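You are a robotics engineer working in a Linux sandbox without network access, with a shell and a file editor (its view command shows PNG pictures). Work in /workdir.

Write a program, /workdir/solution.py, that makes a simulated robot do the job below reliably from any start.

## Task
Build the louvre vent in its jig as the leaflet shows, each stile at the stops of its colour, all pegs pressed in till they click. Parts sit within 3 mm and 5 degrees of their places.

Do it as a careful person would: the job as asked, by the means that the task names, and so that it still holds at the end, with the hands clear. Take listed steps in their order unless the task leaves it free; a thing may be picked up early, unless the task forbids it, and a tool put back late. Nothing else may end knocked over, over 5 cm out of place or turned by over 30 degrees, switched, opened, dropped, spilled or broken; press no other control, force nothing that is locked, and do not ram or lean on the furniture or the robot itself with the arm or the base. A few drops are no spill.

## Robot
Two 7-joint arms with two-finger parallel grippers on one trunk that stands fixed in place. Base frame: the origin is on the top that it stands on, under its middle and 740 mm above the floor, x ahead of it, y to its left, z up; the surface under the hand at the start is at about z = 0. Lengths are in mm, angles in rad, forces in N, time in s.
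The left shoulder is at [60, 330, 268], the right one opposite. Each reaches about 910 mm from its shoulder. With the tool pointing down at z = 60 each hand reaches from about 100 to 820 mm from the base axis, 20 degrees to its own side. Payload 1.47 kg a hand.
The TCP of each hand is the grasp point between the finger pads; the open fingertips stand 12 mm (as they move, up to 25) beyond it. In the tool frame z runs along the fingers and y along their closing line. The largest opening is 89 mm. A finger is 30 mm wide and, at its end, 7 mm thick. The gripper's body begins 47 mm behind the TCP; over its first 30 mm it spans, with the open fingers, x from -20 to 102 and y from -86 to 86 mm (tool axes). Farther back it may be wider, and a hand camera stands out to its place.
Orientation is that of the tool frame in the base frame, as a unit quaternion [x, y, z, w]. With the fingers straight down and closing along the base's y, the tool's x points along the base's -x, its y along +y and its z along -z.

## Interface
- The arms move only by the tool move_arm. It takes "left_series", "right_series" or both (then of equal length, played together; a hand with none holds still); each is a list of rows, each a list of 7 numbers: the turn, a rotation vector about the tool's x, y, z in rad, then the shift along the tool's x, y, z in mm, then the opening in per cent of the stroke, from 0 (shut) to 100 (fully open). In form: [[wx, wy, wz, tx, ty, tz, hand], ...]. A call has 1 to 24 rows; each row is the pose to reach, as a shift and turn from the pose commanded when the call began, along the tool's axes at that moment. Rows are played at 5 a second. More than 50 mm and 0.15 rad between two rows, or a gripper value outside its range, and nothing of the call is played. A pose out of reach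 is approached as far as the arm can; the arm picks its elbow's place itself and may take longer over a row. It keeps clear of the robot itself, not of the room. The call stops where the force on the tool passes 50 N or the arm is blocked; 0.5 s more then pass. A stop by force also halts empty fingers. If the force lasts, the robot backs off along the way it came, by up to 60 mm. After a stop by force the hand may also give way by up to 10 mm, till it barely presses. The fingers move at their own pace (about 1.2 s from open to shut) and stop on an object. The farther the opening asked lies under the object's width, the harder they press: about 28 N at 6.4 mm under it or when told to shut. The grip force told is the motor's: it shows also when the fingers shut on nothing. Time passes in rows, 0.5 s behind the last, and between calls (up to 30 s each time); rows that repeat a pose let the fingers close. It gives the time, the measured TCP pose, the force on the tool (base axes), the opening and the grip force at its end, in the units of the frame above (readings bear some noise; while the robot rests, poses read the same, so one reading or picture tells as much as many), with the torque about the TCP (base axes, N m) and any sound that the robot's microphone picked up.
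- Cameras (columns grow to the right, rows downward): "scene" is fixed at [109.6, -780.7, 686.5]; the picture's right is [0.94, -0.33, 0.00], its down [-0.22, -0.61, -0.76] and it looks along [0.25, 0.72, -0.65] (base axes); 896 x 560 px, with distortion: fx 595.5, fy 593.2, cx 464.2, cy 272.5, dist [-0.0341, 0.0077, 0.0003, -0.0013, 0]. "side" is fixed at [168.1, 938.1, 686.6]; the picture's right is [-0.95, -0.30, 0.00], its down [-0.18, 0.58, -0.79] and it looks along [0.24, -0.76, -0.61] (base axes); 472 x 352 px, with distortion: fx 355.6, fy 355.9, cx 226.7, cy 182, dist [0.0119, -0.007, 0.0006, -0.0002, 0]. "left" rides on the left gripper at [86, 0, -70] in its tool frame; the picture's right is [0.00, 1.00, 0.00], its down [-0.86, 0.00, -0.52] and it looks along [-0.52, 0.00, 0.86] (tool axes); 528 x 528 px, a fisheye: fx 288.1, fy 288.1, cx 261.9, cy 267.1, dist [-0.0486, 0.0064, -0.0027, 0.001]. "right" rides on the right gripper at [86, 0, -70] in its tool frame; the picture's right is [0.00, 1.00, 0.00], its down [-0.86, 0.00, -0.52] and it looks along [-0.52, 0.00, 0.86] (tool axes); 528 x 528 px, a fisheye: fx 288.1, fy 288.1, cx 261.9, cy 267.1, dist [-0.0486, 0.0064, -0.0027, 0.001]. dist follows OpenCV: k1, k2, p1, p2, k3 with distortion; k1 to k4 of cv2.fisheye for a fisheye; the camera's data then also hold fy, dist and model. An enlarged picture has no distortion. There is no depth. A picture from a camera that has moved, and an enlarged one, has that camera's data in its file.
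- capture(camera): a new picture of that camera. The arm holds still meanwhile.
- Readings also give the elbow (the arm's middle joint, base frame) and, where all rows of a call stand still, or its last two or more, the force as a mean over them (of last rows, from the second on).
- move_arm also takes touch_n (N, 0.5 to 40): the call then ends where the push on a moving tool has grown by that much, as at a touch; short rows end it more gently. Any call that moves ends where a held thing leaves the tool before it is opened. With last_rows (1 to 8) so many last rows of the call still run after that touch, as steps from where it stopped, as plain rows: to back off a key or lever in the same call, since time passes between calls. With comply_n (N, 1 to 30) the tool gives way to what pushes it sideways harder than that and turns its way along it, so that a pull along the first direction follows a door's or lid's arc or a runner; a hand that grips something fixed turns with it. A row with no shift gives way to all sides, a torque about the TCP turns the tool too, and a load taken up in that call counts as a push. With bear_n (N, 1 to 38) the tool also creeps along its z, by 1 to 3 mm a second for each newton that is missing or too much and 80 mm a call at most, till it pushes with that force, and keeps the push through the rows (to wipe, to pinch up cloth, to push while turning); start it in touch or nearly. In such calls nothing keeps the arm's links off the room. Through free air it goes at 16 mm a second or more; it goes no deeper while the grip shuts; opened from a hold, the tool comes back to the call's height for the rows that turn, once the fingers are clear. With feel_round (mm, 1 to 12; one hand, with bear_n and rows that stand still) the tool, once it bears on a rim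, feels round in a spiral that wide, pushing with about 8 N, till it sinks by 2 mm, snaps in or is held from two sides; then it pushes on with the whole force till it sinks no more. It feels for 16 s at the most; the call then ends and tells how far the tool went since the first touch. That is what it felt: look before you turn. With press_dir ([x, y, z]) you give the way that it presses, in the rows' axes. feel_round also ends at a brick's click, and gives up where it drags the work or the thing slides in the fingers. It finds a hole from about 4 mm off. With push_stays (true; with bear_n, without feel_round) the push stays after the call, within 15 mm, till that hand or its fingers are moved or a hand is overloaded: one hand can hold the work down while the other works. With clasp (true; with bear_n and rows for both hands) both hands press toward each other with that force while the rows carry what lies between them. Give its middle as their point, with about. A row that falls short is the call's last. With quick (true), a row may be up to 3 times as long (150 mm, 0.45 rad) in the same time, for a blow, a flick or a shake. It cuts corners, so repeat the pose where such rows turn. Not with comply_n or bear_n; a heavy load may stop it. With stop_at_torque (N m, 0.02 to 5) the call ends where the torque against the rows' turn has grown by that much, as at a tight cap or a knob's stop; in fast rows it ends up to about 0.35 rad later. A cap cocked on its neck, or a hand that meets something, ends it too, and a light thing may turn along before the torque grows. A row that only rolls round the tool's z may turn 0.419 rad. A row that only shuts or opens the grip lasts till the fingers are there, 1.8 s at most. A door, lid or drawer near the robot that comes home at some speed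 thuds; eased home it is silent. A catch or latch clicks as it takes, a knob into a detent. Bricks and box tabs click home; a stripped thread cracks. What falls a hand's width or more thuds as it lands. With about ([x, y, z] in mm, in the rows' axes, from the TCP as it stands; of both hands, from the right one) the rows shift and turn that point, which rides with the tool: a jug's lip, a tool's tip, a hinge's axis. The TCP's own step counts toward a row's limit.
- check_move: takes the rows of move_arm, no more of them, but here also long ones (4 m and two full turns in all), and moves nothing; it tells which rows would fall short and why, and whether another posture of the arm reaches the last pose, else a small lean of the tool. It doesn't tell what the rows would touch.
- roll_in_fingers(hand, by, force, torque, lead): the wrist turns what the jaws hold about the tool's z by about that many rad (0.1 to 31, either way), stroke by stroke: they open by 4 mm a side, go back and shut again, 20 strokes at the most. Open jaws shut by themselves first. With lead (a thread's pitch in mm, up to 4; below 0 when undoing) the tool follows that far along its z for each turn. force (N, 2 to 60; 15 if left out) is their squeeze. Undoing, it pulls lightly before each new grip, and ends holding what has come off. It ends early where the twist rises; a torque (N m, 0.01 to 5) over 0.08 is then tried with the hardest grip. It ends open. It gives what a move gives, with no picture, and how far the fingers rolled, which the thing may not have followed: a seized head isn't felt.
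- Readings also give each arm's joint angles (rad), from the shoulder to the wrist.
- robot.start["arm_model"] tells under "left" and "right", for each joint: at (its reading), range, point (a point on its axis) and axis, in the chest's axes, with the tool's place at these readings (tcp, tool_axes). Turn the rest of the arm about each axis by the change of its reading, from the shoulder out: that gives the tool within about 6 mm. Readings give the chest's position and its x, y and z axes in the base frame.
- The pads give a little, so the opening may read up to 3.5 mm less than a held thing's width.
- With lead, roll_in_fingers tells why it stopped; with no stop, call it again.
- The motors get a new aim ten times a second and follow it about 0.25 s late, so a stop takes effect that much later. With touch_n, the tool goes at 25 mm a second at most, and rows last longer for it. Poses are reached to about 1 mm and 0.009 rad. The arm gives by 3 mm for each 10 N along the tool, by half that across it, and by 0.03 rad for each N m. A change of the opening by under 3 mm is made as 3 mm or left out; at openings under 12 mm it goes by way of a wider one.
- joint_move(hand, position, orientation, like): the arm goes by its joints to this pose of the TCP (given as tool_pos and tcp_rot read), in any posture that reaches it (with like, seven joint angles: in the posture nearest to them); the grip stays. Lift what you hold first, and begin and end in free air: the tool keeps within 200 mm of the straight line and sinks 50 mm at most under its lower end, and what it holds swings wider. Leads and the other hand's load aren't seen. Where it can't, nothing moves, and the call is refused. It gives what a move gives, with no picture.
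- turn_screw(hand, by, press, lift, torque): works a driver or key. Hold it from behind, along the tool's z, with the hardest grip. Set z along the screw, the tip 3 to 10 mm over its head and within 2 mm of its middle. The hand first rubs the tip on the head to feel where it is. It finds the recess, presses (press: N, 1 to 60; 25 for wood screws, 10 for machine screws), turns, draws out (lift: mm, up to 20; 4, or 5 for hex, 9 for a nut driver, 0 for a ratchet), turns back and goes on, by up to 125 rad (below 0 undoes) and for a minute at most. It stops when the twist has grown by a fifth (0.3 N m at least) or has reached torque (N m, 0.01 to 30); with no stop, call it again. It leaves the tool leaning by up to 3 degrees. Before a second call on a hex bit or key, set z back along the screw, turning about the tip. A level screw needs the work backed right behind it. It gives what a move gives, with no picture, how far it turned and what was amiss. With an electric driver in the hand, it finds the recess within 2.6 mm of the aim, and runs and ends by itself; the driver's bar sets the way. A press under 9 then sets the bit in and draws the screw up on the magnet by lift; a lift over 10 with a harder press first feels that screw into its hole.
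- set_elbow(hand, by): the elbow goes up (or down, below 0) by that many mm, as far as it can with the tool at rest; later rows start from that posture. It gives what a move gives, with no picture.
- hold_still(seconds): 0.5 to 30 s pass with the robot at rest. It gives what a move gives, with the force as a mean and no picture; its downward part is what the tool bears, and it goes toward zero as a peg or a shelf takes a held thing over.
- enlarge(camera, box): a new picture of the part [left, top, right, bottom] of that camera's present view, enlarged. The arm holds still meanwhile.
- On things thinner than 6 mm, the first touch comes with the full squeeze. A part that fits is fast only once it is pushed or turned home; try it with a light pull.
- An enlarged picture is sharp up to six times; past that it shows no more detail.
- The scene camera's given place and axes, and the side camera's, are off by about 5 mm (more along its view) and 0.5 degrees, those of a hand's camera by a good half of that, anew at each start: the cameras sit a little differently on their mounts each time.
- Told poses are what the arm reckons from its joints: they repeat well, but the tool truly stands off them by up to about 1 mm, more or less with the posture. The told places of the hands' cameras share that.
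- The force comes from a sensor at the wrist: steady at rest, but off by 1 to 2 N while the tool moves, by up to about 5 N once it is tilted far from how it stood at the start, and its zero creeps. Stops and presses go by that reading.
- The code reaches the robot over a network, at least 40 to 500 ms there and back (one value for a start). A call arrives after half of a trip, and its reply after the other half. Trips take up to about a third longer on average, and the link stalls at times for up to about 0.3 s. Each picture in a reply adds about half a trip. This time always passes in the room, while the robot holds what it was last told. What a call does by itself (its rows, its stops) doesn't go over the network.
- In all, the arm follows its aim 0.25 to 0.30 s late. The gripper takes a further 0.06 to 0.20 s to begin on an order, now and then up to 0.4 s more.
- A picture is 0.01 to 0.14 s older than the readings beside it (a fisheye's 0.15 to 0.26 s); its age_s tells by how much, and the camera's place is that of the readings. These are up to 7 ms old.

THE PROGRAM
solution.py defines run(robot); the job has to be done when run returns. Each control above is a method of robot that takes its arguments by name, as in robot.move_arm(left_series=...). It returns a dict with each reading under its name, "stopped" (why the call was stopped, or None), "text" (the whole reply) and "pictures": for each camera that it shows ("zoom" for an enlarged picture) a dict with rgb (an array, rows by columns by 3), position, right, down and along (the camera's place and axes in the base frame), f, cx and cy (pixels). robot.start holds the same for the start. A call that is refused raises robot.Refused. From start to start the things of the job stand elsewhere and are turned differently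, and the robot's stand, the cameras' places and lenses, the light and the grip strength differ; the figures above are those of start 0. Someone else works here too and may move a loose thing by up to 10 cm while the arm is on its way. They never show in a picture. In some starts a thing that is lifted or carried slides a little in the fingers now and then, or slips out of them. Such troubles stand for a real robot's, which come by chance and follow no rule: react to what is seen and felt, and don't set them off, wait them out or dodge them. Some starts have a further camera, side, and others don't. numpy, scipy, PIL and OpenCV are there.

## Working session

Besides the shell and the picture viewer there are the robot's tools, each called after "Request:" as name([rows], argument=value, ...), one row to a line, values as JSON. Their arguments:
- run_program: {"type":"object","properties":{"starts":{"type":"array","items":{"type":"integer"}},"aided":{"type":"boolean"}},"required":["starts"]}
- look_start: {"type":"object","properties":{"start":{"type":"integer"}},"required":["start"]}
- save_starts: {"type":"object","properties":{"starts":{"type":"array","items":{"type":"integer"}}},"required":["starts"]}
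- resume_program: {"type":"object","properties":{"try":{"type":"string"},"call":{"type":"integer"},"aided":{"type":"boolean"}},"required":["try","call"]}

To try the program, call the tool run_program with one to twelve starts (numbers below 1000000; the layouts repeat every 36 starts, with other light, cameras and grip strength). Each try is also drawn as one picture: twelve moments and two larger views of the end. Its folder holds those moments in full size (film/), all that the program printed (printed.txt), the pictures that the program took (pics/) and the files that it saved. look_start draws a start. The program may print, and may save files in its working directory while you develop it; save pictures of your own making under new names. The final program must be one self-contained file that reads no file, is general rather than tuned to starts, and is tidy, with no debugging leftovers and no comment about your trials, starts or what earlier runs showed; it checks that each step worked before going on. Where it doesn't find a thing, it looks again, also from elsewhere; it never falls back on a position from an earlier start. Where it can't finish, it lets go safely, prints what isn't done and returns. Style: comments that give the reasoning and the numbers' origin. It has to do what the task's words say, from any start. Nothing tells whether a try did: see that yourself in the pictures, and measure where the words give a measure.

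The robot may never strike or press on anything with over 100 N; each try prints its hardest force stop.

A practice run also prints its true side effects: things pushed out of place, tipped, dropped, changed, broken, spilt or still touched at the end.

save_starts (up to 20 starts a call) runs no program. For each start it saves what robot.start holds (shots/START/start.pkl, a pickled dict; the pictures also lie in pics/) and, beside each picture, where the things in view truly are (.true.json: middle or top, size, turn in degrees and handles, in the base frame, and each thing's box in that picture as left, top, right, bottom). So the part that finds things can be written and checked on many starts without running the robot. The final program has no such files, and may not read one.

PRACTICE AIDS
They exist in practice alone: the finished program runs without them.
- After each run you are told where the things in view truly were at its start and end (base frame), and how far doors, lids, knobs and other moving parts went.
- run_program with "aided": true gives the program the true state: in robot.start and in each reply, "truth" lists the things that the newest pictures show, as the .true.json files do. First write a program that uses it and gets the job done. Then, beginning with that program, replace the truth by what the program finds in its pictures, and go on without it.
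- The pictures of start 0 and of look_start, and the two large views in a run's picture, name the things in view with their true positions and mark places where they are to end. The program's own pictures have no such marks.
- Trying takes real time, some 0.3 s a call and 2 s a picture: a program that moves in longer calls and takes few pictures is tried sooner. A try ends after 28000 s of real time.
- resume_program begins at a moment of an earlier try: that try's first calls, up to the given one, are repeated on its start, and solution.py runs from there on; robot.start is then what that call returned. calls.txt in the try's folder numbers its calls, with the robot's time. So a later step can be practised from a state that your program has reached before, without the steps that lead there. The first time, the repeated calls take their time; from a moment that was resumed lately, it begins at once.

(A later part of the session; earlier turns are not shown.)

```bash
cd /workdir; cat src/f_bench.py
```

```text
# ---------------------------------------------------------------------------------------------
# The bench: what stands on it, and how a hand gets about without touching it
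# ---------------------------------------------------------------------------------------------

class Thing:
    def __init__(self, shape, place, fixed=False):
        self.shape, self.place = shape, place
        self.fixed = fixed      # part of the room, or already in its place in the vent
        self.clicked = False
        self.views = []         # of a thing that rests at an unknown height and tilt: where it was found

    @property
    def middle(self):
        return apply(self.place, self.shape.middle)

    @property
    def standing(self):
        return self.place[2, 2] > 0.9

    def solids(self, grow=0.0):
        return self.shape.solids(self.place, grow)


# How a thing can rest: its pose but for x, y and yaw, the height of its top, and the share of its
# edges that a true find shows (look-alikes stay below it).
Rest = namedtuple("Rest", "pose top share")
RESTS = {
    RED_STILE: [Rest(np.eye(4), 40, 0.6)],
    BLUE_STILE: [Rest(np.eye(4), 40, 0.6)],
    RAIL: [Rest(np.eye(4), 40, 0.62)],
    SLAT: [Rest(shift(z=30), 52, 0.55)],
    BLOCK: [Rest(np.eye(4), BLOCK_TOP, 0.6)],
    BEAD: [Rest(np.eye(4), 12, 0.65)],
    CORNER_PEG: [Rest(shift(z=5) @ turn(EY, np.pi / 2) @ shift(z=-27), 5, 0.52)],
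    BUTTON_PEG: [Rest(shift(7, 0, 7.85) @ turn(EY, np.radians(79)) @ shift(z=-26), 6, 0.52),    # on tip and head
                 Rest(shift(7, 0, 8) @ turn(EY, np.pi / 2) @ shift(z=-26), 8, 0.52)],           # on its head's side
}


def on_its_side(shape, half_width, roll=np.pi / 2):
    return Rest(shift(z=half_width) @ turn(EX, roll) @ shift(z=-shape.middle[2]), 2 * half_width, 0.58)


FALLEN = {shape: rests[:1] for shape, rests in RESTS.items()}       # how it can rest after a fall
FALLEN[SLAT] = [on_its_side(SLAT, 4)]
FALLEN[RAIL].append(on_its_side(RAIL, 15))
for stile in (RED_STILE, BLUE_STILE):
    FALLEN[stile] += [on_its_side(stile, 16), on_its_side(stile, 16, -np.pi / 2)]
LEVELS = (0, PLATE, 24, 38, FRAME_TOP, FRAME_TOP + 12)      # tops that a part may fall on
KIT = {RED_STILE: 1, BLUE_STILE: 1, RAIL: 2, SLAT: 5, BLOCK: 1, BEAD: 2, CORNER_PEG: 4, BUTTON_PEG: 4}


def on_side(place):
    return abs(place[2, 1]) > 0.8


def in_axes_of(place, turns, shifts):
    """A spread that is given about and along the bench's axes, in the axes of a thing."""
    mix = place[:3, :3].T ** 2
    return np.sqrt(np.r_[mix @ np.square(turns), mix @ np.square(shifts)])


class Bench:
    def __init__(self, robot):
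        self.both = [Arm(robot, side) for side in ("right", "left")]
        self.arms = self.both           # those that can work at the jig
        self.back = np.inf              # the hands keep in front of this x
        self.active = None
        self.things = []

    def all(self, shape, fixed=None):
        return [thing for thing in self.things if thing.shape is shape and fixed in (None, thing.fixed)]

    def solids(self, *but, seen=np.eye(4)):
        """The boxes of all things but some, for what they hide. seen is where the jig appears."""
        return [(seen @ middle, half) for thing in self.things if thing not in but and thing.shape is not POST
                for middle, half in thing.solids(-0.25)]

    # ----- Getting about

    def room(self, tool, gap, but=None, load=()):
        """How far the hand, and the boxes that it carries, stay from all other things."""
        boxes = [*hand_boxes(gap), *load]
        middles = np.array([(tool @ middle)[:3, 3] for middle, _ in boxes])
        spans = np.array([np.abs((tool @ middle)[:3, :3]) @ half for middle, half in boxes])
        # Only the fingers may come down to the bench itself.
        room = min(60, (middles - spans)[4:, 2].min(), self.back - (middles + spans)[:, 0].max())
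        for thing in self.things:
            if thing is not but and np.linalg.norm(thing.place[:3, 3] - tool[:3, 3]) < thing.shape.radius + 330:
                centre = apply(inv(tool), thing.place[:3, 3])[None]
                near = [one for one in (load if thing.shape is POST else boxes)
                        if distances(centre, [one])[0] < thing.shape.radius + room]
                if near:
                    room = min(room, distances(apply(inv(tool) @ thing.place, thing.shape.skin), near).min())
                if near and room < 12:      # a finger's corner may point between the skin's points
                    room = min(room, distances(apply(tool, finger_corners(gap)), thing.solids()).min())
        return room

    def routes(self, arm, goal, gap):
        """Ways up, across and down: first the low ones that keep 25 mm from everything, then the freest."""
        load = arm.load.shape.solids(inv(arm.grip)) if arm.load else ()
        start, tight = arm.aimed, []
        if apart(start, goal) < 12 and angle_apart(start, goal) < 0.1:
            yield [goal]
        for height, round_about in itertools.product((110, 140, 170, 230, 340), (False, True)):
            way = [shift(z=max(0, height - end[2, 3])) @ end for end in (start, goal)]
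            if round_about:
                way.insert(1, arm.detour(*way))
            steps = arm.between(way, 35, 0.3)[:-1]
            room = min([self.room(tool, gap, arm.load, load) for tool in steps], default=60)
            cramped = min([np.hypot(*arm.posture(tool)[3][:2]) for tool in steps], default=200) < 172
            way = [tool for tool in way if apart(tool, start) > 1 and apart(tool, goal) > 1] + [goal]
            if room >= 25 and not cramped:
                yield way
            else:
                tight.append((min(room, 25) - 10 * cramped, -len(tight), way))
        tight.sort(reverse=True)
        yield from (way for room, _, way in tight if room >= min(8, tight[0][0]))

    def travel(self, arm, goal, opening=None):
        self.use(arm)
        for _ in range(3):
            routes = self.routes(arm, goal, max(arm.gap, opening or 0))
            first = next(routes)
            way = next(filter(arm.can_follow, itertools.chain([first], routes)), first)
            arm.sweep(*way, goal, opening=opening)      # the last pose twice, to come to rest
            if arm.stopped:
                raise Trouble(f"the {arm.side} hand was stopped on its way: {arm.stopped}")
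            arm.raise_elbow()
            if apart(arm.tool, goal) < 2.5 and angle_apart(arm.tool, goal) < 0.03:
                return
        raise Trouble(f"the {arm.side} hand fell short of its aim")

    def park(self, arm):
        """Out to the arm's own side, 330 mm up: higher than the leaflets, clear of the other arm."""
        bearing = 1.0 if arm.side == "left" else -1.0
        goal = inv(arm.origin) @ flat(*arm.told_shoulder[:2], 330, bearing) @ shift(330) @ HALF_TURN @ DOWN
        for _ in range(3):
            if apart(arm.tool, goal) > 20:
                routes = self.routes(arm, goal, arm.gap)
                first = next(routes)
                arm.sweep(*next(filter(arm.can_follow, itertools.chain([first], routes)), first))
                arm.raise_elbow()

    def use(self, arm):
        """One arm works at a time."""
        if arm is not self.active:
            for other in self.both:
                if other is not arm:
                    self.park(other)
            self.active = arm

    def view_pose(self, arm, point, distance, yaw, slant):
        """The camera looks at the point from that far, slant rad off the plumb line."""
        tool = turn(EZ, yaw) @ turn(EY, np.arctan2(-arm.camera[0, 2], arm.camera[2, 2]) - slant) @ DOWN
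        return pose(point - distance * (tool @ arm.camera)[:3, 2] - (tool @ arm.camera)[:3, 3]) @ tool

    def look_over(self, point, height):
        """Bring a camera over a point, or as near to that as a hand gets. Returns its arm, or None."""
        options = []
        for arm, yaw, back in itertools.product(self.arms, np.arange(12) * np.pi / 6, (0, 70, 140, 210)):
            spot = point[:2] + back * unit(arm.shoulder[:2] + (380, 0) - point[:2])
            # The hand hides what lies far toward the fingers, so the point is kept 12 degrees
            # from the camera's plumb line.
            tool = flat(*spot, height + CAMERA_AT[2], yaw) @ shift(CAMERA_AT[0] - 0.2 * height) @ DOWN
            cost = arm.strain(tool) + back / 25 + 2.5 * (arm is not self.active) + angle_apart(arm.tool, tool) / 4
            options.append((cost, len(options), arm, tool))
        for cost, _, arm, tool in sorted(options):
            if cost < np.inf and self.room(tool, FULL_GAP) > 25:
                self.use(arm)
                if arm.reaches([tool]):
                    self.travel(arm, tool, FULL_GAP)
                    return arm
        return None

    # ----- The jig, and each camera's calibration on it

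    def jig_views(self):
        """The pictures from the start, then new ones from high up, near and far from each shoulder."""
        for arm in self.arms:
            yield arm.first_view
        for arm, (x, y) in itertools.product(self.arms, ((340, -200), (340, 100), (480, -100))):
            side = 1 if arm.side == "left" else -1
            self.travel(arm, flat(*(arm.shoulder[:2] + (x, y * side)), 380, np.pi) @ DOWN, FULL_GAP)
            yield arm.look()

    def find_jig(self):
        """From here on, all poses are in the jig's frame."""
        for view in self.jig_views():
            plan = Plan(view, view.eye + 100 * view.frame[:3, 2], 420, PLATE, 2.0)
            for guess in itertools.islice(plan.search(JIG, np.eye(4), 0.04), 2):
                guess = max(guess, guess @ HALF_TURN, key=lambda place: plan.looks_like(JIG, place, np.mean))
                place, share = fit([view], JIG, guess, [0.005, 0.005, 0.04, 5, 5, 4], 5)
                if share > 0.55 and plan.looks_like(JIG, place, np.mean) > 0.3:
                    origin = flat(*place[:2, 3], 0, yaw_of(place))
                    for arm in self.arms:
                        arm.origin = origin
                    feet = [(0, 0)] + [arm.told_shoulder[:2] for arm in self.arms]
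                    self.things = [Thing(JIG, np.eye(4), True)]
                    self.things += [Thing(POST, inv(origin) @ shift(*foot), True) for foot in feet]
                    return
        raise Trouble("the jig was not found")

    def find_leaflet(self):
        """It is the one tall thing near the work. Until it is found, the hands stay above it."""
        for spot in ((60, 0), (100, -150), (100, 150)):
            arm = self.look_over(np.array(spot, float), 420)
            if arm is None:
                continue
            view = arm.look()
            plan = Plan(view, (150, spot[1]), 400, 0, 3.0)
            for guess in itertools.islice(plan.search(LEAFLET, np.eye(4), 0.03), 3):
                place, share = fit([view], LEAFLET, guess, [0.002, 0.03, 0.04, 20, 20, 1], 18)
                if share > 0.78:
                    self.things.append(Thing(LEAFLET, place, True))
                    self.back = place[0, 3] + LEAFLET_FOOT      # a wall stands somewhere behind it
                    return
        raise Trouble("the leaflet was not found")

    def calibrate(self, arm):
        """The camera's true place on the hand, and the jig's in this arm's reckoning.

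        The jig is measured from several sides and slants. Only the right camera place makes all
        these measurements agree. False if the arm does not get to enough of these views.
        """
        outward = np.arctan2(*-arm.shoulder[1::-1]) + np.pi
        cameras, jigs = [], []
        for twist, slant in ((1.7, 0.15), (1.7, 0.85), (0, 0.55), (0, 0.1), (-1.7, 0.15), (-1.7, 0.85)):
            tools = [self.view_pose(arm, PLATE * EZ + np.r_[out * unit(-arm.shoulder[:2]), 0], 270, outward + twist, slant)
                     for out in (0, 50, -50, 100)]
            tool = min(tools, key=arm.strain)
            if arm.strain(tool) == np.inf or self.room(tool, FULL_GAP) < 25:
                continue
            self.use(arm)
            if not arm.reaches([tool]):
                continue
            self.travel(arm, tool, FULL_GAP)
            view, others = arm.look(), self.solids(*self.all(JIG))
            place, _ = fit([view], JIG, np.eye(4), [0.02] * 3 + [8] * 3, 10, others)
            place, share = fit([view], JIG, place, [0.02] * 3 + [8] * 3, 2, others)
            if share > 0.45:
                cameras.append(view.told)
                jigs.append(inv(view.frame) @ place)
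        if len(jigs) < 4:
            return False

        def misses(twelve):
            mount, origin = from_six(twelve[:6]), arm.origin @ from_six(twelve[6:])
            errors = [to_six(inv(origin) @ camera @ mount @ jig) / ([0.002] * 3 + [0.4] * 3)
                      for camera, jig in zip(cameras, jigs)]
            return np.concatenate([*errors, twelve[:6] / ([0.006] * 3 + [4] * 3)])

        twelve = np.zeros(12)
        for loss in ("soft_l1", "cauchy"):      # the second all but ignores a view that was misread
            twelve = optimize.least_squares(misses, twelve, x_scale=([0.01] * 3 + [1] * 3) * 2, loss=loss, f_scale=2).x
        arm.mount, arm.origin = from_six(twelve[:6]), arm.origin @ from_six(twelve[6:])
        note("calib", arm.side, len(jigs), twelve[:3] * 1000, twelve[3:6], twelve[6:9] * 1000, twelve[9:], np.abs(misses(np.r_[twelve[:6], np.zeros(6)]))[:-6].reshape(-1, 6).max(1))
        return True

    # ----- The loose parts

    def guesses_for(self, view, thing):
        """Poses near a resting thing's own to start fits from, since a fit may catch a wrong edge."""
        shape = thing.shape
        if not isinstance(shape, Peg):
            return [thing.place @ shift(y=aside) for aside in (0, 3.5, -3.5, 7, -7)]
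        if thing.standing or thing.views:
            return [thing.place @ shift(x, y) for x, y in itertools.product((0, 2.5, -2.5), repeat=2)]
        # A lying peg rolls, and its shadow is as dark as itself: it is searched for anew.
        plan, middle = Plan(view, thing.middle, 1.1 * shape.length, thing.middle[2], 0.6), shift(z=shape.length / 2)
        finds = []
        for rest in RESTS[shape]:
            places = itertools.islice(plan.search(shape, rest.pose, 0.07), 4)
            finds += [place @ middle for place in places if apart(place @ middle, thing.place @ middle) < 15][:1]
        if shape is CORNER_PEG:     # its two ends look much alike
            finds += [place @ turn(EX, np.pi) for place in finds]
        return [place @ shift(y=aside) @ turn(EX, swing) @ inv(middle)
                for aside in (0, 1.3, -1.3, 2.6, -2.6) for swing in (0, 0.08, -0.08) for place in finds] or [thing.place]

    def measure(self, view, thing, reach, widely=False, but=None):
        """Fit a resting thing anew. Returns its pose and the share of its edges that were found."""
        spin = min(0.1, reach / thing.shape.radius)
        tilt, rise = (0.1, 6) if thing.views else (0.01, 1)
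        spread = in_axes_of(thing.place, (tilt, tilt, spin), (reach, reach, rise))
        if thing.shape is SLAT and thing.standing and not thing.views:
            spread[[0, 1, 5]] = 0.06, 0, 1.5        # its slot in the rack lets it lean, but holds it level
        guesses = self.guesses_for(view, thing) if widely else [thing.place]
        views = [view] + [other for other in thing.views if other is not view]
        return best_fit(views, thing.shape, guesses, spread, reach, self.solids(thing, but))

    def overlaps(self, shape, place, depth=1.5):
        points = apply(place, shape.skin)
        return [thing for thing in self.things
                if (thing.shape, shape) != (RACK, SLAT) and (distances(points, thing.solids()) < -depth).mean() > 0.03]

    def look_at(self, arm, thing):
        if isinstance(thing.shape, Peg):
            return arm.look(apply(thing.place, thing.shape.body(1e4) * 1.3))
        return arm.look()

    def search(self, arm, view, shape, centre, radius):
        """Add to the known things what the view shows of this shape."""
        small = isinstance(shape, Peg)
        for rest in RESTS[shape]:
            plan, known = Plan(view, centre, radius, rest.top, 1.25 if small else 2.0), self.solids()
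            guesses = (Thing(shape, guess) for guess in plan.search(shape, rest.pose, 0.13 if small else 0.04))
            guesses = (thing for thing in itertools.islice(guesses, 60)
                       if not hidden(np.array([[*thing.middle[:2], rest.top]]), view.eye, known)[0])
            finds = []
            for thing in itertools.islice(guesses, KIT[shape] + 4):
                thing.place, share = self.measure(view, thing, 2.0 if small else 5.0)
                looks = plan.looks_like(shape, thing.place)
                in_sight = view.sees(apply(thing.place, shape.skin)).mean()
                note("cand", shape.name, thing.middle, share, looks, in_sight) if share > 0.4 and looks > 0.1 else 0
                if share > (0.42 if small else rest.share) and looks > 0.25 and in_sight > 0.85 and thing.middle[0] < self.back:
                    finds.append((share + looks / 4, len(finds), thing))
            for _, _, thing in sorted(finds, reverse=True):
                if len(self.all(shape)) == KIT[shape] or self.overlaps(shape, thing.place):
                    continue
                if small:
                    # A peg is only some 30 pixels long, and shadows pass for one. Enlarged, they don't.
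                    close = self.look_at(arm, thing)
                    thing.place, share = self.measure(close, thing, 1.5, widely=True)
                    note("close", thing.middle, share)
                    show(close, [thing], "close")
                    if share < rest.share or self.overlaps(shape, thing.place):
                        continue
                self.things.append(thing)

    def search_fallen(self, arm, view, shape, centre, hints):
        """Add a thing that may have come to rest anywhere near centre: on its side, or on other
        things. hints are poses in a seat or a slot that it may have dropped into."""
        small = isinstance(shape, Peg)
        known = [(middle, half + 2) for middle, half in self.solids()]
        guesses = [hint for hint in hints if view.sees(hint[None, :3, 3])[0]]
        for rest, level in itertools.product(FALLEN[shape], LEVELS):
            plan = Plan(view, centre, 130 + shape.radius, level + rest.top, 1.25 if small else 2.0)
            places = itertools.islice(plan.search(shape, shift(z=level) @ rest.pose, 0.13 if small else 0.04), 25)
            guesses += itertools.islice((place for place in places if not hidden(
                np.array([[*apply(place, shape.middle)[:2], plan.z + 3]]), view.eye, known)[0]), 2)
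        finds = []
        for guess in guesses:
            thing = Thing(shape, guess)
            thing.views = [view]
            thing.place, share = self.measure(view, thing, 2.0 if small else 6.0)
            if small and share > 0.35:
                thing.views = [self.look_at(arm, thing)]
            if share > 0.35:
                thing.place, share = self.measure(thing.views[0], thing, 1.5 if small else 3.0, widely=small)
            # Holes and grooves are not left out of the boxes, so a part in its seat overlaps them.
            clash = [other for other in self.overlaps(shape, thing.place, 3.5)
                     if other.shape is shape or not any(guess is hint for hint in hints)]
            note("fallen", shape.name, to_six(thing.place), share, len(clash), any(guess is hint for hint in hints)) if share > 0.4 else 0
            if share > RESTS[shape][0].share and not clash and shape.lowest(thing.place) > -4:
                finds.append((share, len(finds), thing))
        if finds:
            self.things.append(max(finds)[2])
            show(max(finds)[2].views[0], [max(finds)[2]], "fallen")

    def search_block(self):
        """Which pegs stand in the block's holes."""
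        for block in self.all(BLOCK):
            arm = self.look_over(block.middle, 210)
            view = arm.look(np.vstack([apply(shift(z=z) @ block.place, BLOCK.body(1e4)) for z in (0, 38)]))
            block.place = max((self.measure(view, Thing(BLOCK, block.place @ spin), 4.0, but=block) for spin in (np.eye(4), HALF_TURN)),
                              key=lambda result: result[1])[0]
            top = np.median(view.brightness(apply(block.place, [(x, 0, BLOCK_TOP) for x in BLOCK_HOLES])))
            for x, y in itertools.product(BLOCK_HOLES, (18, -18)):
                foot = block.place @ shift(x, y, BLOCK_FLOOR)
                # A pale peg fills its hole with light; a black one shows by its outline.
                light = np.median(view.brightness(apply(foot, lattice(box(-2, 2, -2, 2, 12, 12), 2)))) / top
                share = fit([view], BUTTON_PEG, foot, [0.03, 0.03, 0, 0.7, 0.7, 0.7], 1.5, block.solids(-0.25))[1]
                shape = CORNER_PEG if y > 0 and light > 0.45 else BUTTON_PEG if share > 0.5 else None
                note("hole", x, y, light, share)
                if shape in self.missing(KIT) and self.overlaps(shape, foot) in ([], [block]):
                    self.things.append(Thing(shape, foot))

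    def missing(self, shapes):
        return [shape for shape in shapes if len(self.all(shape)) < KIT[shape]]

    def survey(self, shapes, near, height, looks):
        """Look over a point, then over the bench round it, until nothing of these shapes is missing."""
        grid = np.array(list(itertools.product((-120, 60, 240), (-440, -250, 0, 250, 440))), float)
        near = np.array(near[:2], float)
        spots = sorted((spot for spot in grid if np.linalg.norm(spot - near) > 60),
                       key=lambda spot: np.linalg.norm(spot - near))
        for spot in [near, *spots][:looks]:
            if not self.missing(shapes):
                break
            arm = self.look_over(spot, height)
            view = arm and arm.look()
            for shape in self.missing(shapes) if arm else ():
                self.search(arm, view, shape, spot, 1.1 * height)

    def find_again(self, lost, hints):
        """Look for a thing that was moved or fell: from above its last place, then from round about."""
        shape, count = lost.shape, len(self.all(lost.shape))
        if isinstance(shape, Peg) and lost.standing and distances(lost.place[None, :3, 3], [
                one for block in self.all(BLOCK) for one in block.solids()])[0] < 0:
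            # It stood in the block, which may have been moved with all that stands in it.
            self.things = [thing for thing in self.things if thing.shape is not BLOCK
                           and (thing.fixed or not isinstance(thing.shape, Peg) or not thing.standing)]
            self.survey([BLOCK], lost.middle, 300, 5)
            self.search_block()
        for aside in ((0, 0), (0, 110), (0, -110), (-110, 0), (110, 0)):
            arm = len(self.all(shape)) <= count and self.look_over(lost.middle[:2] + aside, 270)
            if not arm:
                continue
            view = arm.look()
            # Whatever moved this thing may have moved its neighbours.
            for thing in [thing for thing in self.things if not thing.fixed and apart(thing.place, lost.place) < 160]:
                if (not (isinstance(thing.shape, Peg) and thing.standing) and thing.shape is not BLOCK
                        and view.sees(apply(thing.place, thing.shape.skin)).all() and not self.confirm(arm, thing, 2.0, view=view)):
                    self.things.remove(thing)
            for other in self.missing(KIT):
                self.search(arm, view, other, lost.middle, 300)
            if len(self.all(shape)) <= count:
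                self.search_fallen(arm, view, shape, lost.middle, hints)

    def confirm(self, arm, thing, reach, widely=False, view=None):
        """Measure a resting thing from where the hand is. False if it is not there any more."""
        if view is None or isinstance(thing.shape, Peg):
            view = self.look_at(arm, thing)
        place, share = self.measure(view, thing, reach, widely)
        note("confirm", thing.shape.name, arm.side, share, to_six(inv(thing.place) @ place))
        show(view, [Thing(thing.shape, place)], "take")
        if share > (0.3 if thing.shape is CORNER_PEG else 0.5):
            thing.place = place
            return True
        return False
```

```bash
cd /workdir; sed -n 1,330p src/g_steps.py
```

```text
# ---------------------------------------------------------------------------------------------
# Grips: the tool's pose in a thing's frame. The fingers always close along the thing's y.
# ---------------------------------------------------------------------------------------------

Grip = namedtuple("Grip", "tool width opening cost")
SLAT_ASIDE = 50.0       # a slat's end is as pale as lit wood, so it is looked at this far out, over the bench
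SHALLOW = 37.5          # a slat held by its width is let go this short, or a finger would meet the next slat


def fingers_at(point, yaw, lean, width):
    """The tool that closes square to yaw, leans toward yaw, and has its fingertips' lowest edge
    level with the point. Both ways round: with the camera behind and in front."""
    ends = shift(*point) @ turn(EZ, yaw) @ shift(z=15 * abs(np.sin(lean))) @ turn(EY, lean)
    return [ends @ flip @ DOWN @ shift(z=-fingertip(width)) for flip in (np.eye(4), HALF_TURN)]


def bar_grips(thing):
    """From above and across a long part: by its middle, or off it and leaning where room is short."""
    shape, top, back = thing.shape, np.eye(4), 0
    # Its width between the pads, the fingertips' level in it, the play round it when they open,
    # and how far from its middle it can be held.
    width, level, play, furthest = {RED_STILE: (32, 18, 14, 60), BLUE_STILE: (32, 18, 14, 60), RAIL: (30, 27, 14, 45),
                                    BEAD: (32, 1.8, 14, 75), SLAT: (8, 2, 8.5, 40)}[shape]
    if on_side(thing.place):
        top = pose(shape.middle) @ turn(EX, -np.sign(thing.place[2, 1]) * np.pi / 2)
        width, level, play = (44, -2.4, 12) if shape is SLAT else (40, width / 2 - 9, 14)
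    elif shape is SLAT:
        back = 12       # so that the camera looks along its top edge, not at its end face
    grips = []
    for along, lean, spare in itertools.product(np.linspace(-furthest, furthest, 5), (0, -0.25, 0.25), (play, 5)):
        cost = abs(along) / 30 + abs(lean) * 8 + 3 * (spare < play)
        grips += [Grip(top @ tool @ shift(-back), width, width + spare, cost)
                  for tool in fingers_at((along, 0, level), 0, lean, width)]
    return grips


def standing_grips(peg):
    """From above, by the top of a peg that stands in a hole."""
    level = peg.shape.length - 11
    return [Grip(tool, peg.shape.width, peg.shape.width + 10, abs(lean) * 8)
            for yaw, lean in itertools.product(np.arange(6) * np.pi / 6, (0, -0.25, 0.25))
            for tool in fingers_at((0, 0, level), yaw, lean, peg.shape.width)]


def lying_grips(peg):
    """Across a lying peg and leaning toward its top, so that a leaning hand can stand it up.
    The fingertips' edge crosses its axis 13.5 mm from its top; the rest is free to go in."""
    point, axis = apply(peg.place, (peg.shape.length - 13.5) * EZ), peg.place[:3, 2]
    yaw, level, width = np.arctan2(axis[1], axis[0]), peg.shape.lowest(peg.place) + 1.5, peg.shape.width
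    grips = []
    for lean, spare in itertools.product((0.85, 0.72, 0.6), (10, 5)):
        # The fingertips' lowest corner is at level, and the crossing that far up along their edge.
        up = min((point[2] - level) / np.sin(lean), 30)
        middle = flat(*point[:2], level, yaw) @ shift((up - 15) * np.cos(lean))
        tool = fingers_at(middle[:3, 3], yaw, lean, width)[0]
        grips.append(Grip(inv(peg.place) @ tool, width, width + spare, (0.85 - lean) * 4 + (spare < 10)))
    return grips


def fitting_grips(thing):
    """The grips with which a part can go into its seat."""
    if isinstance(thing.shape, Peg):
        return standing_grips(thing) if thing.standing else lying_grips(thing)
    return [] if on_side(thing.place) and thing.shape is not SLAT else bar_grips(thing)


def carrying_grips(thing):
    """All the grips with which a part can at least be moved.

    A lying peg may touch a wall. Then the very edges of the pads have to do: across its thick
    end, across its shaft alone, or on its two ends.
    """
    if not isinstance(thing.shape, Peg):
        return bar_grips(thing)
    if thing.standing:
        return []
    peg, axis, level = thing.shape, thing.place[:3, 2], thing.shape.lowest(thing.place) + 1.2
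    holds = [(peg.length - 7 + along, 0, 0, peg.width, abs(along) / 8) for along in (0, -12, 12)]
    holds += [(along, 0, 0, 2 * peg.profile[1, 1], 2) for along in (8, 0)]
    holds += [(peg.length / 2, aside, np.pi / 2, peg.length, 2.5 + abs(aside) / 8) for aside in (0, -9, 9)]
    grips = []
    for (along, aside, across, width, cost), lean, (askew, spare, extra) in itertools.product(
            holds, (0, -0.3, 0.3, -0.55, 0.55), ((0, 10, 0), (0, 5, 1), (0.45, 11, 5), (-0.45, 11, 5))):
        if askew and across:
            continue        # pads that come askew turn a peg by its sides, but squeeze it out by its ends
        yaw = np.arctan2(axis[1], axis[0]) + across + askew
        point = apply(flat(*apply(thing.place, along * EZ)[:2], level, yaw), aside * EX)
        tools = [inv(thing.place) @ tool for tool in fingers_at(point, yaw, lean, width)]
        if distances(apply(inv(tools[0]), peg.skin), hand_boxes(width + spare)).min() > 1:
            grips += [Grip(tool, width, width + spare, cost + extra + abs(lean) * 4) for tool in tools]
    return grips


def pressing_grips(peg):
    """The shut fingertips on a peg's top."""
    return [Grip(tool @ shift(z=15 * abs(np.tan(lean))), 0, 0, abs(lean) * 16)
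            for yaw, lean in itertools.product(np.arange(6) * np.pi / 6, (0, -0.2, 0.2))
            for tool in fingers_at((0, 0, peg.shape.length), yaw, lean, 0)]


def squared(measured, planned):
    """The grip once the pads have shut: they centre a thing and turn it parallel to themselves."""
    closing = planned[:3, 1]
    position = measured[:3, 3] + closing * (closing @ (planned[:3, 3] - measured[:3, 3]))
    return pose(position) @ turn(np.cross(measured[:3, 1], closing)) @ pose(rotation=measured[:3, :3])


def turns_of(shape, seat):
    """All the poses in which a part fills its seat."""
    count = 12 if isinstance(shape, Peg) else 2 if shape.symmetric else 1
    poses = [seat @ turn(EZ, 2 * np.pi * k / count) for k in range(count)]
    return poses + [place @ turn(EY, np.pi) for place in poses if shape is SLAT]


def tipped(shape, place, taken):
    """The pose in which to let go of a thing, so that it comes to rest at place.

    The hand stays on the face that was up when the thing was taken. If that face has to end at
    the side, the thing is stood on its far lower edge, just past its balance, and topples.
    """
    face = place[:3, 1] * np.sign(taken[2, 1]) if on_side(taken) else place[:3, 2] * np.sign(taken[2, 2])
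    if isinstance(shape, Peg) or face[2] > 0.5:
        return place
    corners = apply(place, shape.body(1e4))
    pivot = corners[np.argmin(corners @ (face + EZ))]
    # A rail balances at 0.6 rad, a stile at 0.7, a slat at 1.4.
    return pose(pivot) @ turn(np.cross(face, EZ), 0.8 if shape is SLAT else 0.52) @ pose(-pivot) @ place


class Job(Bench):
    def __init__(self, robot):
        super().__init__(robot)
        self.lost = []              # things that went missing, each with the poses it may be in
        self.seat = np.eye(4)       # where the part of the present step is to go
        self.choice = None          # the arm and the grip that were last planned,
        self.failed = Counter()     # and how often each such choice has failed in the present step

    # ----- Taking

    def awkward(self, arm, tool, gap, thing):
        strain = arm.strain(tool)
        room = self.room(tool, gap, thing) if strain < np.inf else 0
        return strain + max(0, 5 - room) if room > 0.5 else np.inf

    def seat_for(self, arm, thing, grip, width, seats):
        """Of the seats, the one that this arm serves best with this grip; None if there is none."""
        costs = [self.awkward(arm, seat @ grip, width + 6, thing) for seat in seats]
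        for k in np.argsort(costs)[:3]:
            tool = seats[k] @ grip
            hover = shift(z=15) @ tool @ shift(SLAT_ASIDE * (thing.shape is SLAT), 0, -70)
            if costs[k] < np.inf and arm.reaches([hover, shift(z=-6) @ tool]):
                return seats[k]
        return None

    def plan(self, thing, grips, seats):
        """An arm, a grip with which it can take the thing, and one of the seats that it can
        then bring it to. None if there are none."""
        options = []
        for arm, (k, grip) in itertools.product(self.arms, enumerate(grips)):
            failures = 3 * self.failed[arm, k] + sum(n for (other, _), n in self.failed.items() if other is arm)
            cost = grip.cost + failures + (arm is not self.active)
            bound = cost + arm.strain(thing.place @ grip.tool) + min(arm.strain(seat @ grip.tool) for seat in seats)
            options.append((bound, len(options), cost, arm, k))
        # Room is slow to reckon, so it is added only for options that could still be the best.
        checked = []
        for bound, order, cost, arm, k in sorted(options) + [(np.inf, 0, 0, None, 0)]:
            while checked and min(checked)[0] <= bound:
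                checked.sort()
                self.choice = best_arm, best = checked.pop(0)[2:]
                self.use(best_arm)
                tool = thing.place @ grips[best].tool
                if best_arm.reaches([tool @ shift(z=-70), tool]):
                    seat = self.seat_for(best_arm, thing, grips[best].tool, grips[best].width, seats)
                    if seat is not None:
                        return best_arm, grips[best], seat
            if bound == np.inf:
                return None
            cost += self.awkward(arm, thing.place @ grips[k].tool, grips[k].opening, thing)
            if cost < np.inf:
                cost += min(self.awkward(arm, seat @ grips[k].tool, grips[k].width + 6, thing) for seat in seats)
            if cost < np.inf:
                checked.append((cost, order, arm, k))

    def lose(self, thing, *hints):
        """Forget where a thing is. It will be looked for before the next part is taken."""
        rises = (-14, -4) if isinstance(thing.shape, Peg) else range(0, 41, 8) if thing.shape is SLAT else (0, 8)
        self.things.remove(thing)
        self.lost.append((thing, [*hints, *(self.seat @ shift(z=rise) for rise in rises)]))

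    def grasp(self, thing, arm, grip):
        """Look at the thing from 70 mm before it, feel the way down, look again and grip."""
        note("take", to_six(grip.tool), grip[1:])
        name = thing.shape.name
        self.travel(arm, thing.place @ grip.tool @ shift(z=-70), grip.opening)
        if not self.confirm(arm, thing, 1.5 if thing.shape is BUTTON_PEG else 4.0, widely=True):
            self.lose(thing)
            raise Gone(f"the {name} is not where it was seen")
        tool = thing.place @ grip.tool
        arm.move(tool @ shift(z=-45), tool, tool, touch_n=6)
        if apart(arm.tool, tool) > 2.5 or not self.confirm(arm, thing, 1.0):
            arm.move(tool @ shift(z=-70))
            self.lose(thing, thing.place)
            raise Trouble(f"the {name} did not come between the fingers")
        arm.set_gap(0)
        if not grip.width - 4.5 < arm.gap < grip.width + 2:
            arm.set_gap(grip.opening)
            arm.move(tool @ shift(z=-70))
            self.lose(thing, thing.place)
            raise Trouble(f"the {name} was not gripped")
        arm.load, arm.width, arm.taken_from, thing.views = thing, arm.gap, thing.place, []
        arm.grip = squared(inv(thing.place) @ arm.tool, grip.tool)

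    def take(self, thing, arm, grip):
        self.grasp(thing, arm, grip)
        in_slot = thing.shape is SLAT and not on_side(thing.place)
        arm.move(pose((50 * thing.place[:3, 2]) if in_slot else 35 * EZ) @ arm.aimed, stride=12)

    def fetch(self, shape, seat):
        """Take a loose part. Returns the arm, and the seat turned as suits that arm."""
        self.seat = seat
        while self.lost:
            self.find_again(*self.lost.pop())
        for height in (300, 220):
            if not self.all(shape, False):
                self.survey([shape], (0, 0), height, 16)
        loose = sorted(self.all(shape, False), key=lambda thing: (not thing.views, apart(thing.place, seat)))
        if not loose:
            raise Stuck(f"no {shape.name} was found")
        for thing in loose:
            if shape is SLAT and thing.place[2, 2] < 0:     # it is the same upside down
                thing.place = thing.place @ turn(EY, np.pi)
            shallow = shape is SLAT and on_side(thing.place)
            seats = turns_of(shape, seat @ shift(z=SHALLOW * shallow))
            for moved in (False, True):
                choice = self.plan(thing, fitting_grips(thing), seats)
                if choice:
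                    self.take(thing, *choice[:2])
                    return choice[0], choice[2]
                if moved or not self.move_clear(thing):
                    break
        raise Trouble(f"no hand can bring the {shape.name} to its place")

    # ----- Laying things aside

    def free_places(self, thing, taken):
        """Places on the bare bench where the thing can lie, and from which it can go to its seat."""
        shape = thing.shape
        rest = pose(rotation=taken[:3, :3]) if isinstance(shape, Peg) else np.eye(4)
        if shape is SLAT:
            rest = turn(EX, np.pi / 2 if taken[2, 1] > 0 else -np.pi / 2)
        rest = shift(*-apply(rest, shape.middle)[:2], -shape.lowest(rest)) @ rest
        grips = [grip for grip in fitting_grips(Thing(shape, rest)) if grip.cost == 0]
        others = [one for other in self.things if other is not thing for one in other.solids()]
        spots = np.array(list(itertools.product(range(-160, 121, 40), range(-440, 441, 40), [10])), float)
        clear = np.minimum(distances(spots, others) - min(shape.radius, 60), 60) - np.linalg.norm(spots, axis=1) / 20
        places = [flat(*spot[:2], 0, yaw) @ rest for spot in spots[np.argsort(-clear)[:20]] for yaw in np.arange(8) * np.pi / 4]
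        seats, good = turns_of(shape, self.seat), []
        for place in sorted(places, key=lambda place: apart(place, thing.place)):
            cost, _, grip = min((arm.strain(place @ grip.tool) + min(arm.strain(seat @ grip.tool) for seat in seats), k, grip)
                                for k, (arm, grip) in enumerate(itertools.product(self.arms, grips)))
            if (cost < 6 and distances(apply(place, shape.body(10)), others).min() > 20
                    and self.room(place @ grip.tool, grip.opening, thing) > 12):
                good.append(place)
            if len(good) > 15:
                break
        return good

    def let_go(self, arm):
        thing = arm.load
        thing.place = arm.tool @ inv(arm.grip)
        arm.load = None
        arm.set_gap(arm.width + 7)
        arm.move(arm.aimed @ shift(z=-25), stride=12)

    def lay_down(self, arm, place, hover=35):
        """Set the load down by touch, so that it comes to rest at place."""
        thing, release = arm.load, tipped(arm.load.shape, place, arm.taken_from)
        self.travel(arm, shift(z=hover) @ release @ arm.grip)
        arm.move(shift(z=-2) @ release @ arm.grip, stride=5, touch_n=5)
        self.let_go(arm)
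        thing.place = place
        if release is not place:
            self.lose(thing)        # where it toppled to has to be seen

    def move_clear(self, thing):
        """Lay a thing somewhere better, if no hand can grip it as its seat needs. False if that fails too."""
        grips = carrying_grips(thing)
        places = self.free_places(thing, thing.place) if grips else []
        releases = [tipped(thing.shape, place, thing.place) for place in places]
        choice = places and self.plan(thing, grips, releases)
        if choice:
            arm, grip, release = choice
            self.take(thing, arm, grip)
            self.lay_down(arm, next(place for place, other in zip(places, releases) if other is release))
            if thing not in self.things:
                raise Gone(f"the {thing.shape.name} had to be turned upright")
        return bool(choice)

    def unload(self):
        """Get the hands empty after a trouble."""
        for arm in self.both:
            thing = arm.load
            if thing and arm.gap < arm.width - 3:
                thing.place, arm.load = arm.tool @ inv(arm.grip), None
                self.lose(thing, arm.taken_from)
                arm.move(arm.aimed @ shift(z=-40), stride=12)
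            elif thing and isinstance(thing.shape, Peg) and arm.taken_from[2, 2] > 0.9:
                self.lay_down(arm, arm.taken_from)      # back into its hole: on the bench it would roll
            elif thing:
                arm.move(shift(z=50) @ arm.aimed)
                places = self.free_places(thing, arm.taken_from)
                releases = [tipped(thing.shape, place, arm.taken_from) for place in places]
                release = self.seat_for(arm, thing, arm.grip, arm.width, releases)
                if release is None:
                    raise Stuck(f"there is no room to lay the {thing.shape.name} down")
                self.lay_down(arm, next(place for place, other in zip(places, releases) if other is release), 60)

    # ----- Putting

    def vent(self):
        """The jig and all that is built into it so far, as one shape."""
        vent = Shape("vent")
        for thing in self.things:
            if thing.fixed and thing.shape not in (POST, LEAFLET, RACK):
                vent.add(apply(thing.place, thing.shape.points), thing.shape.tangents @ thing.place[:3, :3].T)
                vent.boxes += thing.solids()
        return vent

    def sight(self, view, others):
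```

```bash
cd /workdir; sed -n 331,620p src/g_steps.py
```

```text
        """Where the vent appears in this view. The arm's own errors change with its posture."""
        seen, share = fit([view], self.vent(), np.eye(4), [0.003, 0.003, 0.004, 1.2, 1.2, 1.2], 2.5, others)
        note("sight", share, to_six(seen))
        return seen

    def hold_over(self, arm, hover, holder=None):
        """Hold the load at hover, and see how it sits in the fingers and where the vent is."""
        thing = arm.load
        self.travel(arm, hover @ arm.grip @ shift(SLAT_ASIDE * (thing.shape is SLAT)))
        thing.place = arm.tool @ inv(arm.grip)
        view = self.look_at(arm, thing)
        # Between the pads a thing can slide, and swivel about their closing line. Of a slat that
        # is seen edge-on, a swivel cannot be told from a slide.
        swivel = 0 if thing.shape is SLAT and arm.width < 20 else 0.06
        spread = in_axes_of(inv(arm.grip), (0.01, swivel, 0.003), (3, 0.7, 2))
        slips = [shift(x, 0, z) for x, z in ((0, 0), (5, 0), (-5, 0), (0, 4), (0, -4), (0, 8), (10, 0), (-10, 0))]
        slips += [turn(EY, angle) for angle in (0.1, -0.1, 0.2, -0.2) if swivel]
        place, share = best_fit([view], thing.shape, [arm.tool @ slip @ inv(arm.grip) for slip in slips], spread, 3.0, enough=0.7)
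        note("held", share, to_six(inv(thing.place) @ place))
        if share < (0.4 if isinstance(thing.shape, Peg) else 0.5):
            show(view, [thing], "held")
            raise Trouble(f"the {thing.shape.name} is not in the fingers as it was")
        thing.place, arm.grip = place, inv(place) @ arm.tool
        seen = self.sight(view, thing.solids(0.5))
        if holder:
            place, share = fit([view], holder.shape, seen @ holder.place, [0.001, 0.001, 0.005, 1, 1, 0.2], 1.5,
                               thing.solids(0.5) + self.solids(holder, thing, seen=seen))
            note("holder", share, to_six(inv(seen @ holder.place) @ place))
            seen = place @ inv(holder.place)
        show(view, [thing, Thing(self.vent(), seen)], "held")
        return seen

    def inspect(self, arm, thing, seat):
        """Measure a part that was let go, against the vent. Returns how far it is off its seat."""
        self.travel(arm, arm.aimed @ shift(z=-35), FULL_GAP)
        view, shape = arm.look(), thing.shape
        seen = self.sight(view, thing.solids(0.5))
        place, share = fit([view], shape, seen @ seat, [0.02, 0.02, 0.02, 2, 2, 2], 3.0, self.solids(thing, seen=seen))
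        show(view, [Thing(shape, place), Thing(self.vent(), seen)], "inspect")
        thing.place = inv(seen) @ place
        off = np.linalg.norm(apply(thing.place, shape.body(1e4)) - apply(seat, shape.body(1e4)), axis=1).max()
        note("inspect", shape.name, share, to_six(inv(seat) @ thing.place), off)
        return off if share > 0.55 else np.inf

    def lay_in(self, shape, seat, hover, *way):
        """Bring a long part into its seat. hover is the pose in which it is looked at, and way are
        its poses as it goes in, all in the seat's frame."""
        arm, goal = self.fetch(shape, seat)
        thing, spin = arm.load, inv(seat) @ goal
        for _ in range(3):
            into = self.hold_over(arm, seat @ hover @ spin) @ seat
            held = spin @ arm.grip
            arm.move(into @ hover @ held, into @ way[0] @ held)
            arm.move(*[into @ step @ held for step in way], stride=4, touch_n=14)
            note("in", to_six(inv(into) @ arm.tool @ inv(held)), arm.force)
            if (inv(into) @ arm.tool @ inv(held))[2, 3] < 6.5:      # past all chamfers, it drops the rest of the way
                break
            arm.move(into @ shift(z=hover[2, 3]) @ held, stride=8)
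        else:
            raise Trouble(f"the {shape.name} does not go into its seat")
        self.let_go(arm)
        if self.inspect(arm, thing, goal) > 3.2:
            self.lose(thing)
            raise Gone(f"the {shape.name} is not fully in its seat")
        thing.fixed = True

    def put_stile(self, shape, side):
        """The stops' chamfers lead it in."""
        self.lay_in(shape, flat(STILE_X * side, 0, PLATE, -np.pi / 2), shift(z=22), shift(z=14), shift(z=-2.5))

    def put_slat(self, k):
        """A slat has 1 mm of play each way, no more than the arm's own errors.

        So it goes in tipped: one end into its groove's mouth, along to that groove's floor, then
        the other end. A groove's lower wall reaches 9 mm further out than its upper one, and there
        the slat is let down onto that wall. It then slides under the upper wall's sharp lip by its
        own weight. If it were pushed down, friction at one end could wedge it like a drawer.
        """
        stiles = self.all(RED_STILE) + self.all(BLUE_STILE)
        ends = [apply(stile.place, (k * GROOVE_PITCH + GROOVE_MOUTH, 0, 40)) for stile in stiles]
        mouth = pose((ends[0] + ends[1]) / 2) @ turn(EZ, np.arctan2(*(ends[1] - ends[0])[1::-1]))
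        seat = mouth @ turn(EX, np.pi / 4) @ shift(z=22 - GROOVE_LENGTH)
        arm, goal = self.fetch(SLAT, seat)
        slat, spin = arm.load, pose(rotation=(inv(seat) @ goal)[:3, :3])
        into = self.hold_over(arm, seat @ shift(-1.5, 2.3, 68) @ spin) @ seat
        held = spin @ arm.grip

        def follow(steps, **how):
            """Steps are along the slat, off the groove's middle, out of the seat, and a tip."""
            poses = [into @ shift(x, y, z) @ turn(EY, tip) @ held for x, y, z, tip in steps]
            if not arm.move(*poses, **how):
                arm.move(into @ shift(0, 2.3, 68) @ held, stride=8)
                raise Trouble("the slat does not go into its grooves")

        follow([(-1.5, 2.3, 68, 0), (-1.5, 2.3, 61, 0.05)])
        entry = [(-1.5, 2.3, 50.5, 0.05), (1.5, 2.3, 50.5, 0.05), (1.5, 2.3, 46.5, 0), (0.3, 2.3, 46.5, 0)]
        follow(np.repeat(entry, 2, axis=0), stride=4, touch_n=14)
        note("in", to_six(inv(into) @ arm.tool @ inv(held)), arm.force)
        if arm.width < 20:
            # Opened by twice 2.3 mm, the lower pad lines up with the lower wall, and bears the slat.
            arm.load = None
            arm.set_gap(12.6)
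            arm.move(into @ shift(0.3, 2.3, 18) @ held, stride=4, touch_n=6)
            arm.move(into @ shift(0.3, 1, 46) @ held, opening=15, stride=12)
        else:
            follow([(0, -2, 46.5, 0)] * 3 + [(0, -2, 41, 0), (0, -0.5, SHALLOW, 0)], stride=4, touch_n=20)
            self.let_go(arm)
        slat.place = seat
        self.push_home(slat)
        slat.fixed = True

    def push_home(self, slat):
        """Feel for a slat's upper edge with the shut fingertips, and push it home if it hangs."""
        grips = [Grip(tool, 0, 0, 0) for tool in fingers_at((0, 0, 22), 0, 0, 0)]
        choice = self.plan(slat, grips, [slat.place])
        if choice:
            arm, home = choice[0], slat.place @ choice[1].tool
            self.travel(arm, home @ shift(z=-30), 0)
            touched = not arm.move(home @ shift(z=5), stride=5, touch_n=3)
            note("touch", to_six(inv(home) @ arm.tool), arm.force)
            if touched and (inv(home) @ arm.tool)[2, 3] < -3:
                arm.move(home @ shift(z=5), stride=3, touch_n=10)
                note("push", to_six(inv(home) @ arm.tool), arm.force)
            short = -(inv(home) @ arm.tool)[2, 3]
            arm.move(home @ shift(z=-35), stride=12)
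        if not choice or not touched or short > 3:
            self.lose(slat)
            raise Gone("the slat is not fully in its grooves")

    def put_rail(self, side):
        """Tipped, so that one shoulder drops between the stiles and then guides the other."""
        out = 1.5 * side
        way = [shift(x, y * out, z) @ turn(EY, tip) for x, y, z, tip in (
            (-4, 1, 40, 0.08), (-4, 1, 32, 0.08), (-4, 1, 21, 0.08), (2, 1, 21, 0.08), (2, 1, 16, 0.02),
            (1, 0.5, 10, 0), (0, 0, 4, 0), (0, 0, -2.5, 0))]
        self.lay_in(RAIL, shift(0, RAIL_Y * side, PLATE), *way)

    def put_bead(self, stile):
        self.lay_in(BEAD, stile.place @ shift(z=40), shift(z=10), shift(z=5), shift(z=-1.5))

    def put_peg(self, shape, holder, mouth):
        """Stand a peg in its hole, as deep as the fingers let it go."""
        arm, turned = self.fetch(shape, holder.place @ mouth @ shift(z=-10))
        peg, clicks = arm.load, arm.clicks
        mouth = inv(holder.place) @ turned @ shift(z=10)
        for feel in (False, True, True):
            hole = self.hold_over(arm, holder.place @ mouth @ shift(z=8), holder) @ holder.place @ mouth
            depth = min(apply(arm.grip, finger_corners(arm.gap))[:, 2].min() - 1.5, PEG_DEPTH[shape] - 11)
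            arm.move(hole @ shift(z=3) @ arm.grip)
            arm.move(hole @ shift(z=-depth) @ arm.grip, stride=3, touch_n=5)
            note("in", depth, to_six(inv(hole) @ arm.tool @ inv(arm.grip)), arm.force)
            if feel and (inv(hole) @ arm.tool @ inv(arm.grip))[2, 3] > 2 - min(depth, 24):
                arm.move(*[arm.aimed] * 3, bear_n=8, feel_round=3, press_dir=(-arm.aimed[2, :3]).tolist())
                note("felt", to_six(inv(hole) @ arm.tool @ inv(arm.grip)), arm.force)
                arm.move(arm.tool)
            if (inv(hole) @ arm.tool @ inv(arm.grip))[2, 3] < 3 - min(depth, 25):
                break
            arm.move(shift(z=8 + depth) @ arm.tool, stride=8)
        else:
            raise Trouble(f"the {shape.name} does not go into its hole")
        self.let_go(arm)
        peg.place = holder.place @ mouth @ shift(z=-depth)
        peg.fixed, peg.clicked = True, arm.clicks > clicks
        show(self.look_at(arm, peg), [peg], "freed")

    def ease_in(self, peg):
        """Take a peg whose tip stands beside the lower hole, and feel round for that hole."""
        choice = self.plan(peg, standing_grips(peg), [peg.place])
        if choice is None:
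            raise Trouble(f"no hand can grip the {peg.shape.name}")
        arm, grip, _ = choice
        self.grasp(peg, arm, grip)
        start, clicks = arm.tool, arm.clicks
        arm.move(*[arm.aimed] * 3, bear_n=12, feel_round=3)
        note("eased", to_six(inv(start) @ arm.tool), arm.force, arm.clicks - clicks)
        self.let_go(arm)
        peg.clicked = arm.clicks > clicks

    def press_peg(self, shape, holder, mouth):
        """Press a peg with the shut fingertips until it clicks."""
        seat = holder.place @ mouth @ shift(z=-PEG_DEPTH[shape])
        self.seat = holder.place @ mouth @ shift(z=-10)
        if not any(apart(peg.place, seat) < 30 for peg in self.all(shape, True)):
            self.put_peg(shape, holder, mouth)
        peg = min(self.all(shape, True), key=lambda peg: apart(peg.place, seat))
        if self.failed:
            self.ease_in(peg)
        if peg.clicked:
            return
        choice = self.plan(peg, pressing_grips(peg), [seat])
        if choice is None:
            raise Trouble(f"no hand can press the {shape.name}")
        arm, grip, _ = choice
        home = shift(z=seat[2, 3] - peg.place[2, 3]) @ peg.place @ grip.tool
        clicks = arm.clicks
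        self.travel(arm, shift(z=26) @ home, 0)
        arm.move(shift(z=-3) @ home, stride=5, touch_n=3)
        note("touch", to_six(inv(home) @ arm.tool), arm.force)
        for force in (22, 38):
            if arm.stopped or force > 22:
                arm.move(*[arm.aimed] * 10, bear_n=force, comply_n=1)
                note("press", to_six(inv(home) @ arm.tool), arm.force, arm.clicks - clicks)
            proud = arm.tool[2, 3] - home[2, 3]
            if arm.clicks > clicks or not -2 < proud < 16:
                break
        arm.move(shift(z=28) @ home)
        peg.place, peg.clicked = shift(z=max(proud, 0) + seat[2, 3] - peg.place[2, 3]) @ peg.place, arm.clicks > clicks
        if proud < -2 and not peg.clicked:
            self.lose(peg)
            raise Gone(f"the {shape.name} is not in its hole")
        if not peg.clicked:
            raise Trouble(f"the {shape.name} did not click")

    # ----- The job

    def attempt(self, name, step):
        """Try a step until it works. What has failed is shunned in the next try."""
        self.failed.clear()
        fresh = True
        for _ in range(8):
            try:
                self.unload()
                for arm in self.arms:
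                    if arm.wound or not fresh:
                        self.use(arm)
                        self.park(arm)
                        arm.unwind()
                fresh = True
                return step()
            except Gone as trouble:
                print(f"{name}: {trouble}")
            except (Trouble, self.both[0].robot.Refused) as trouble:
                print(f"{name}: {trouble}")
                self.failed[self.choice or (None, 0)] += 1
                fresh = self.failed.total() % 2
        raise Stuck("it failed eight times")

    def calibrate_arms(self):
        able = [arm for arm in self.both[::-1] if self.calibrate(arm)]
        if not able:
            raise Trouble("no hand gets round the jig to measure it")
        self.arms = able

    def find_parts(self):
        """All of the kit, before any of it is touched: each part is also in the way of the others."""
        self.survey([RED_STILE, BLUE_STILE, RAIL], (0, -300), 380, 6)
        self.survey([SLAT, BLOCK, BEAD], (-40, 330), 360, 6)
        slats = self.all(SLAT)
        if slats:
            middle = np.mean([slat.middle[:2] for slat in slats], 0)
            self.things = [thing for thing in self.things if thing.shape is not RACK]
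            self.things.append(Thing(RACK, flat(*middle, 0, yaw_of(slats[0].place)), True))
        self.search_block()
        self.survey([BUTTON_PEG], self.all(BLOCK)[0].middle if self.all(BLOCK) else (0, 300), 300, 5)

    def steps(self):
        """The leaflet's steps in their order, each with its name."""
        yield "find the jig", self.find_jig
        yield "calibrate the cameras", self.calibrate_arms
        yield "find the leaflet", self.find_leaflet
        yield "find the parts", self.find_parts
        yield "red stile", lambda: self.put_stile(RED_STILE, -1)
        yield "blue stile", lambda: self.put_stile(BLUE_STILE, 1)
        for k in range(-2, 3):
            yield f"slat {k + 3}", functools.partial(self.put_slat, k)
        for side in (-1, 1):
            yield "rail", functools.partial(self.put_rail, side)
        for step, rail, x in itertools.product((self.put_peg, self.press_peg), self.all(RAIL), (-STILE_X, STILE_X)):
            yield "corner peg", functools.partial(step, CORNER_PEG, rail, shift(x, 0, 40))
        for stile in self.all(RED_STILE) + self.all(BLUE_STILE):
            yield "cover bead", functools.partial(self.put_bead, stile)
        for step, bead, x in itertools.product((self.put_peg, self.press_peg), self.all(BEAD), (-BUTTON_Y, BUTTON_Y)):
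            yield "button peg", functools.partial(step, BUTTON_PEG, bead, shift(x, 0, 12))

    def finish(self):
        """Leave nothing in the fingers, and take the hands out of the way."""
        failures = (Trouble, Stuck, self.both[0].robot.Refused)
        with contextlib.suppress(*failures):
            self.unload()
        for arm in self.both:
            with contextlib.suppress(*failures):
                if arm.load:        # no free place was found for it: it is set down where it is
                    arm.move(shift(z=-arm.tool[2, 3]) @ arm.aimed, stride=5, touch_n=4)
                    self.let_go(arm)
            arm.load = None
            with contextlib.suppress(*failures):
                self.park(arm)
```

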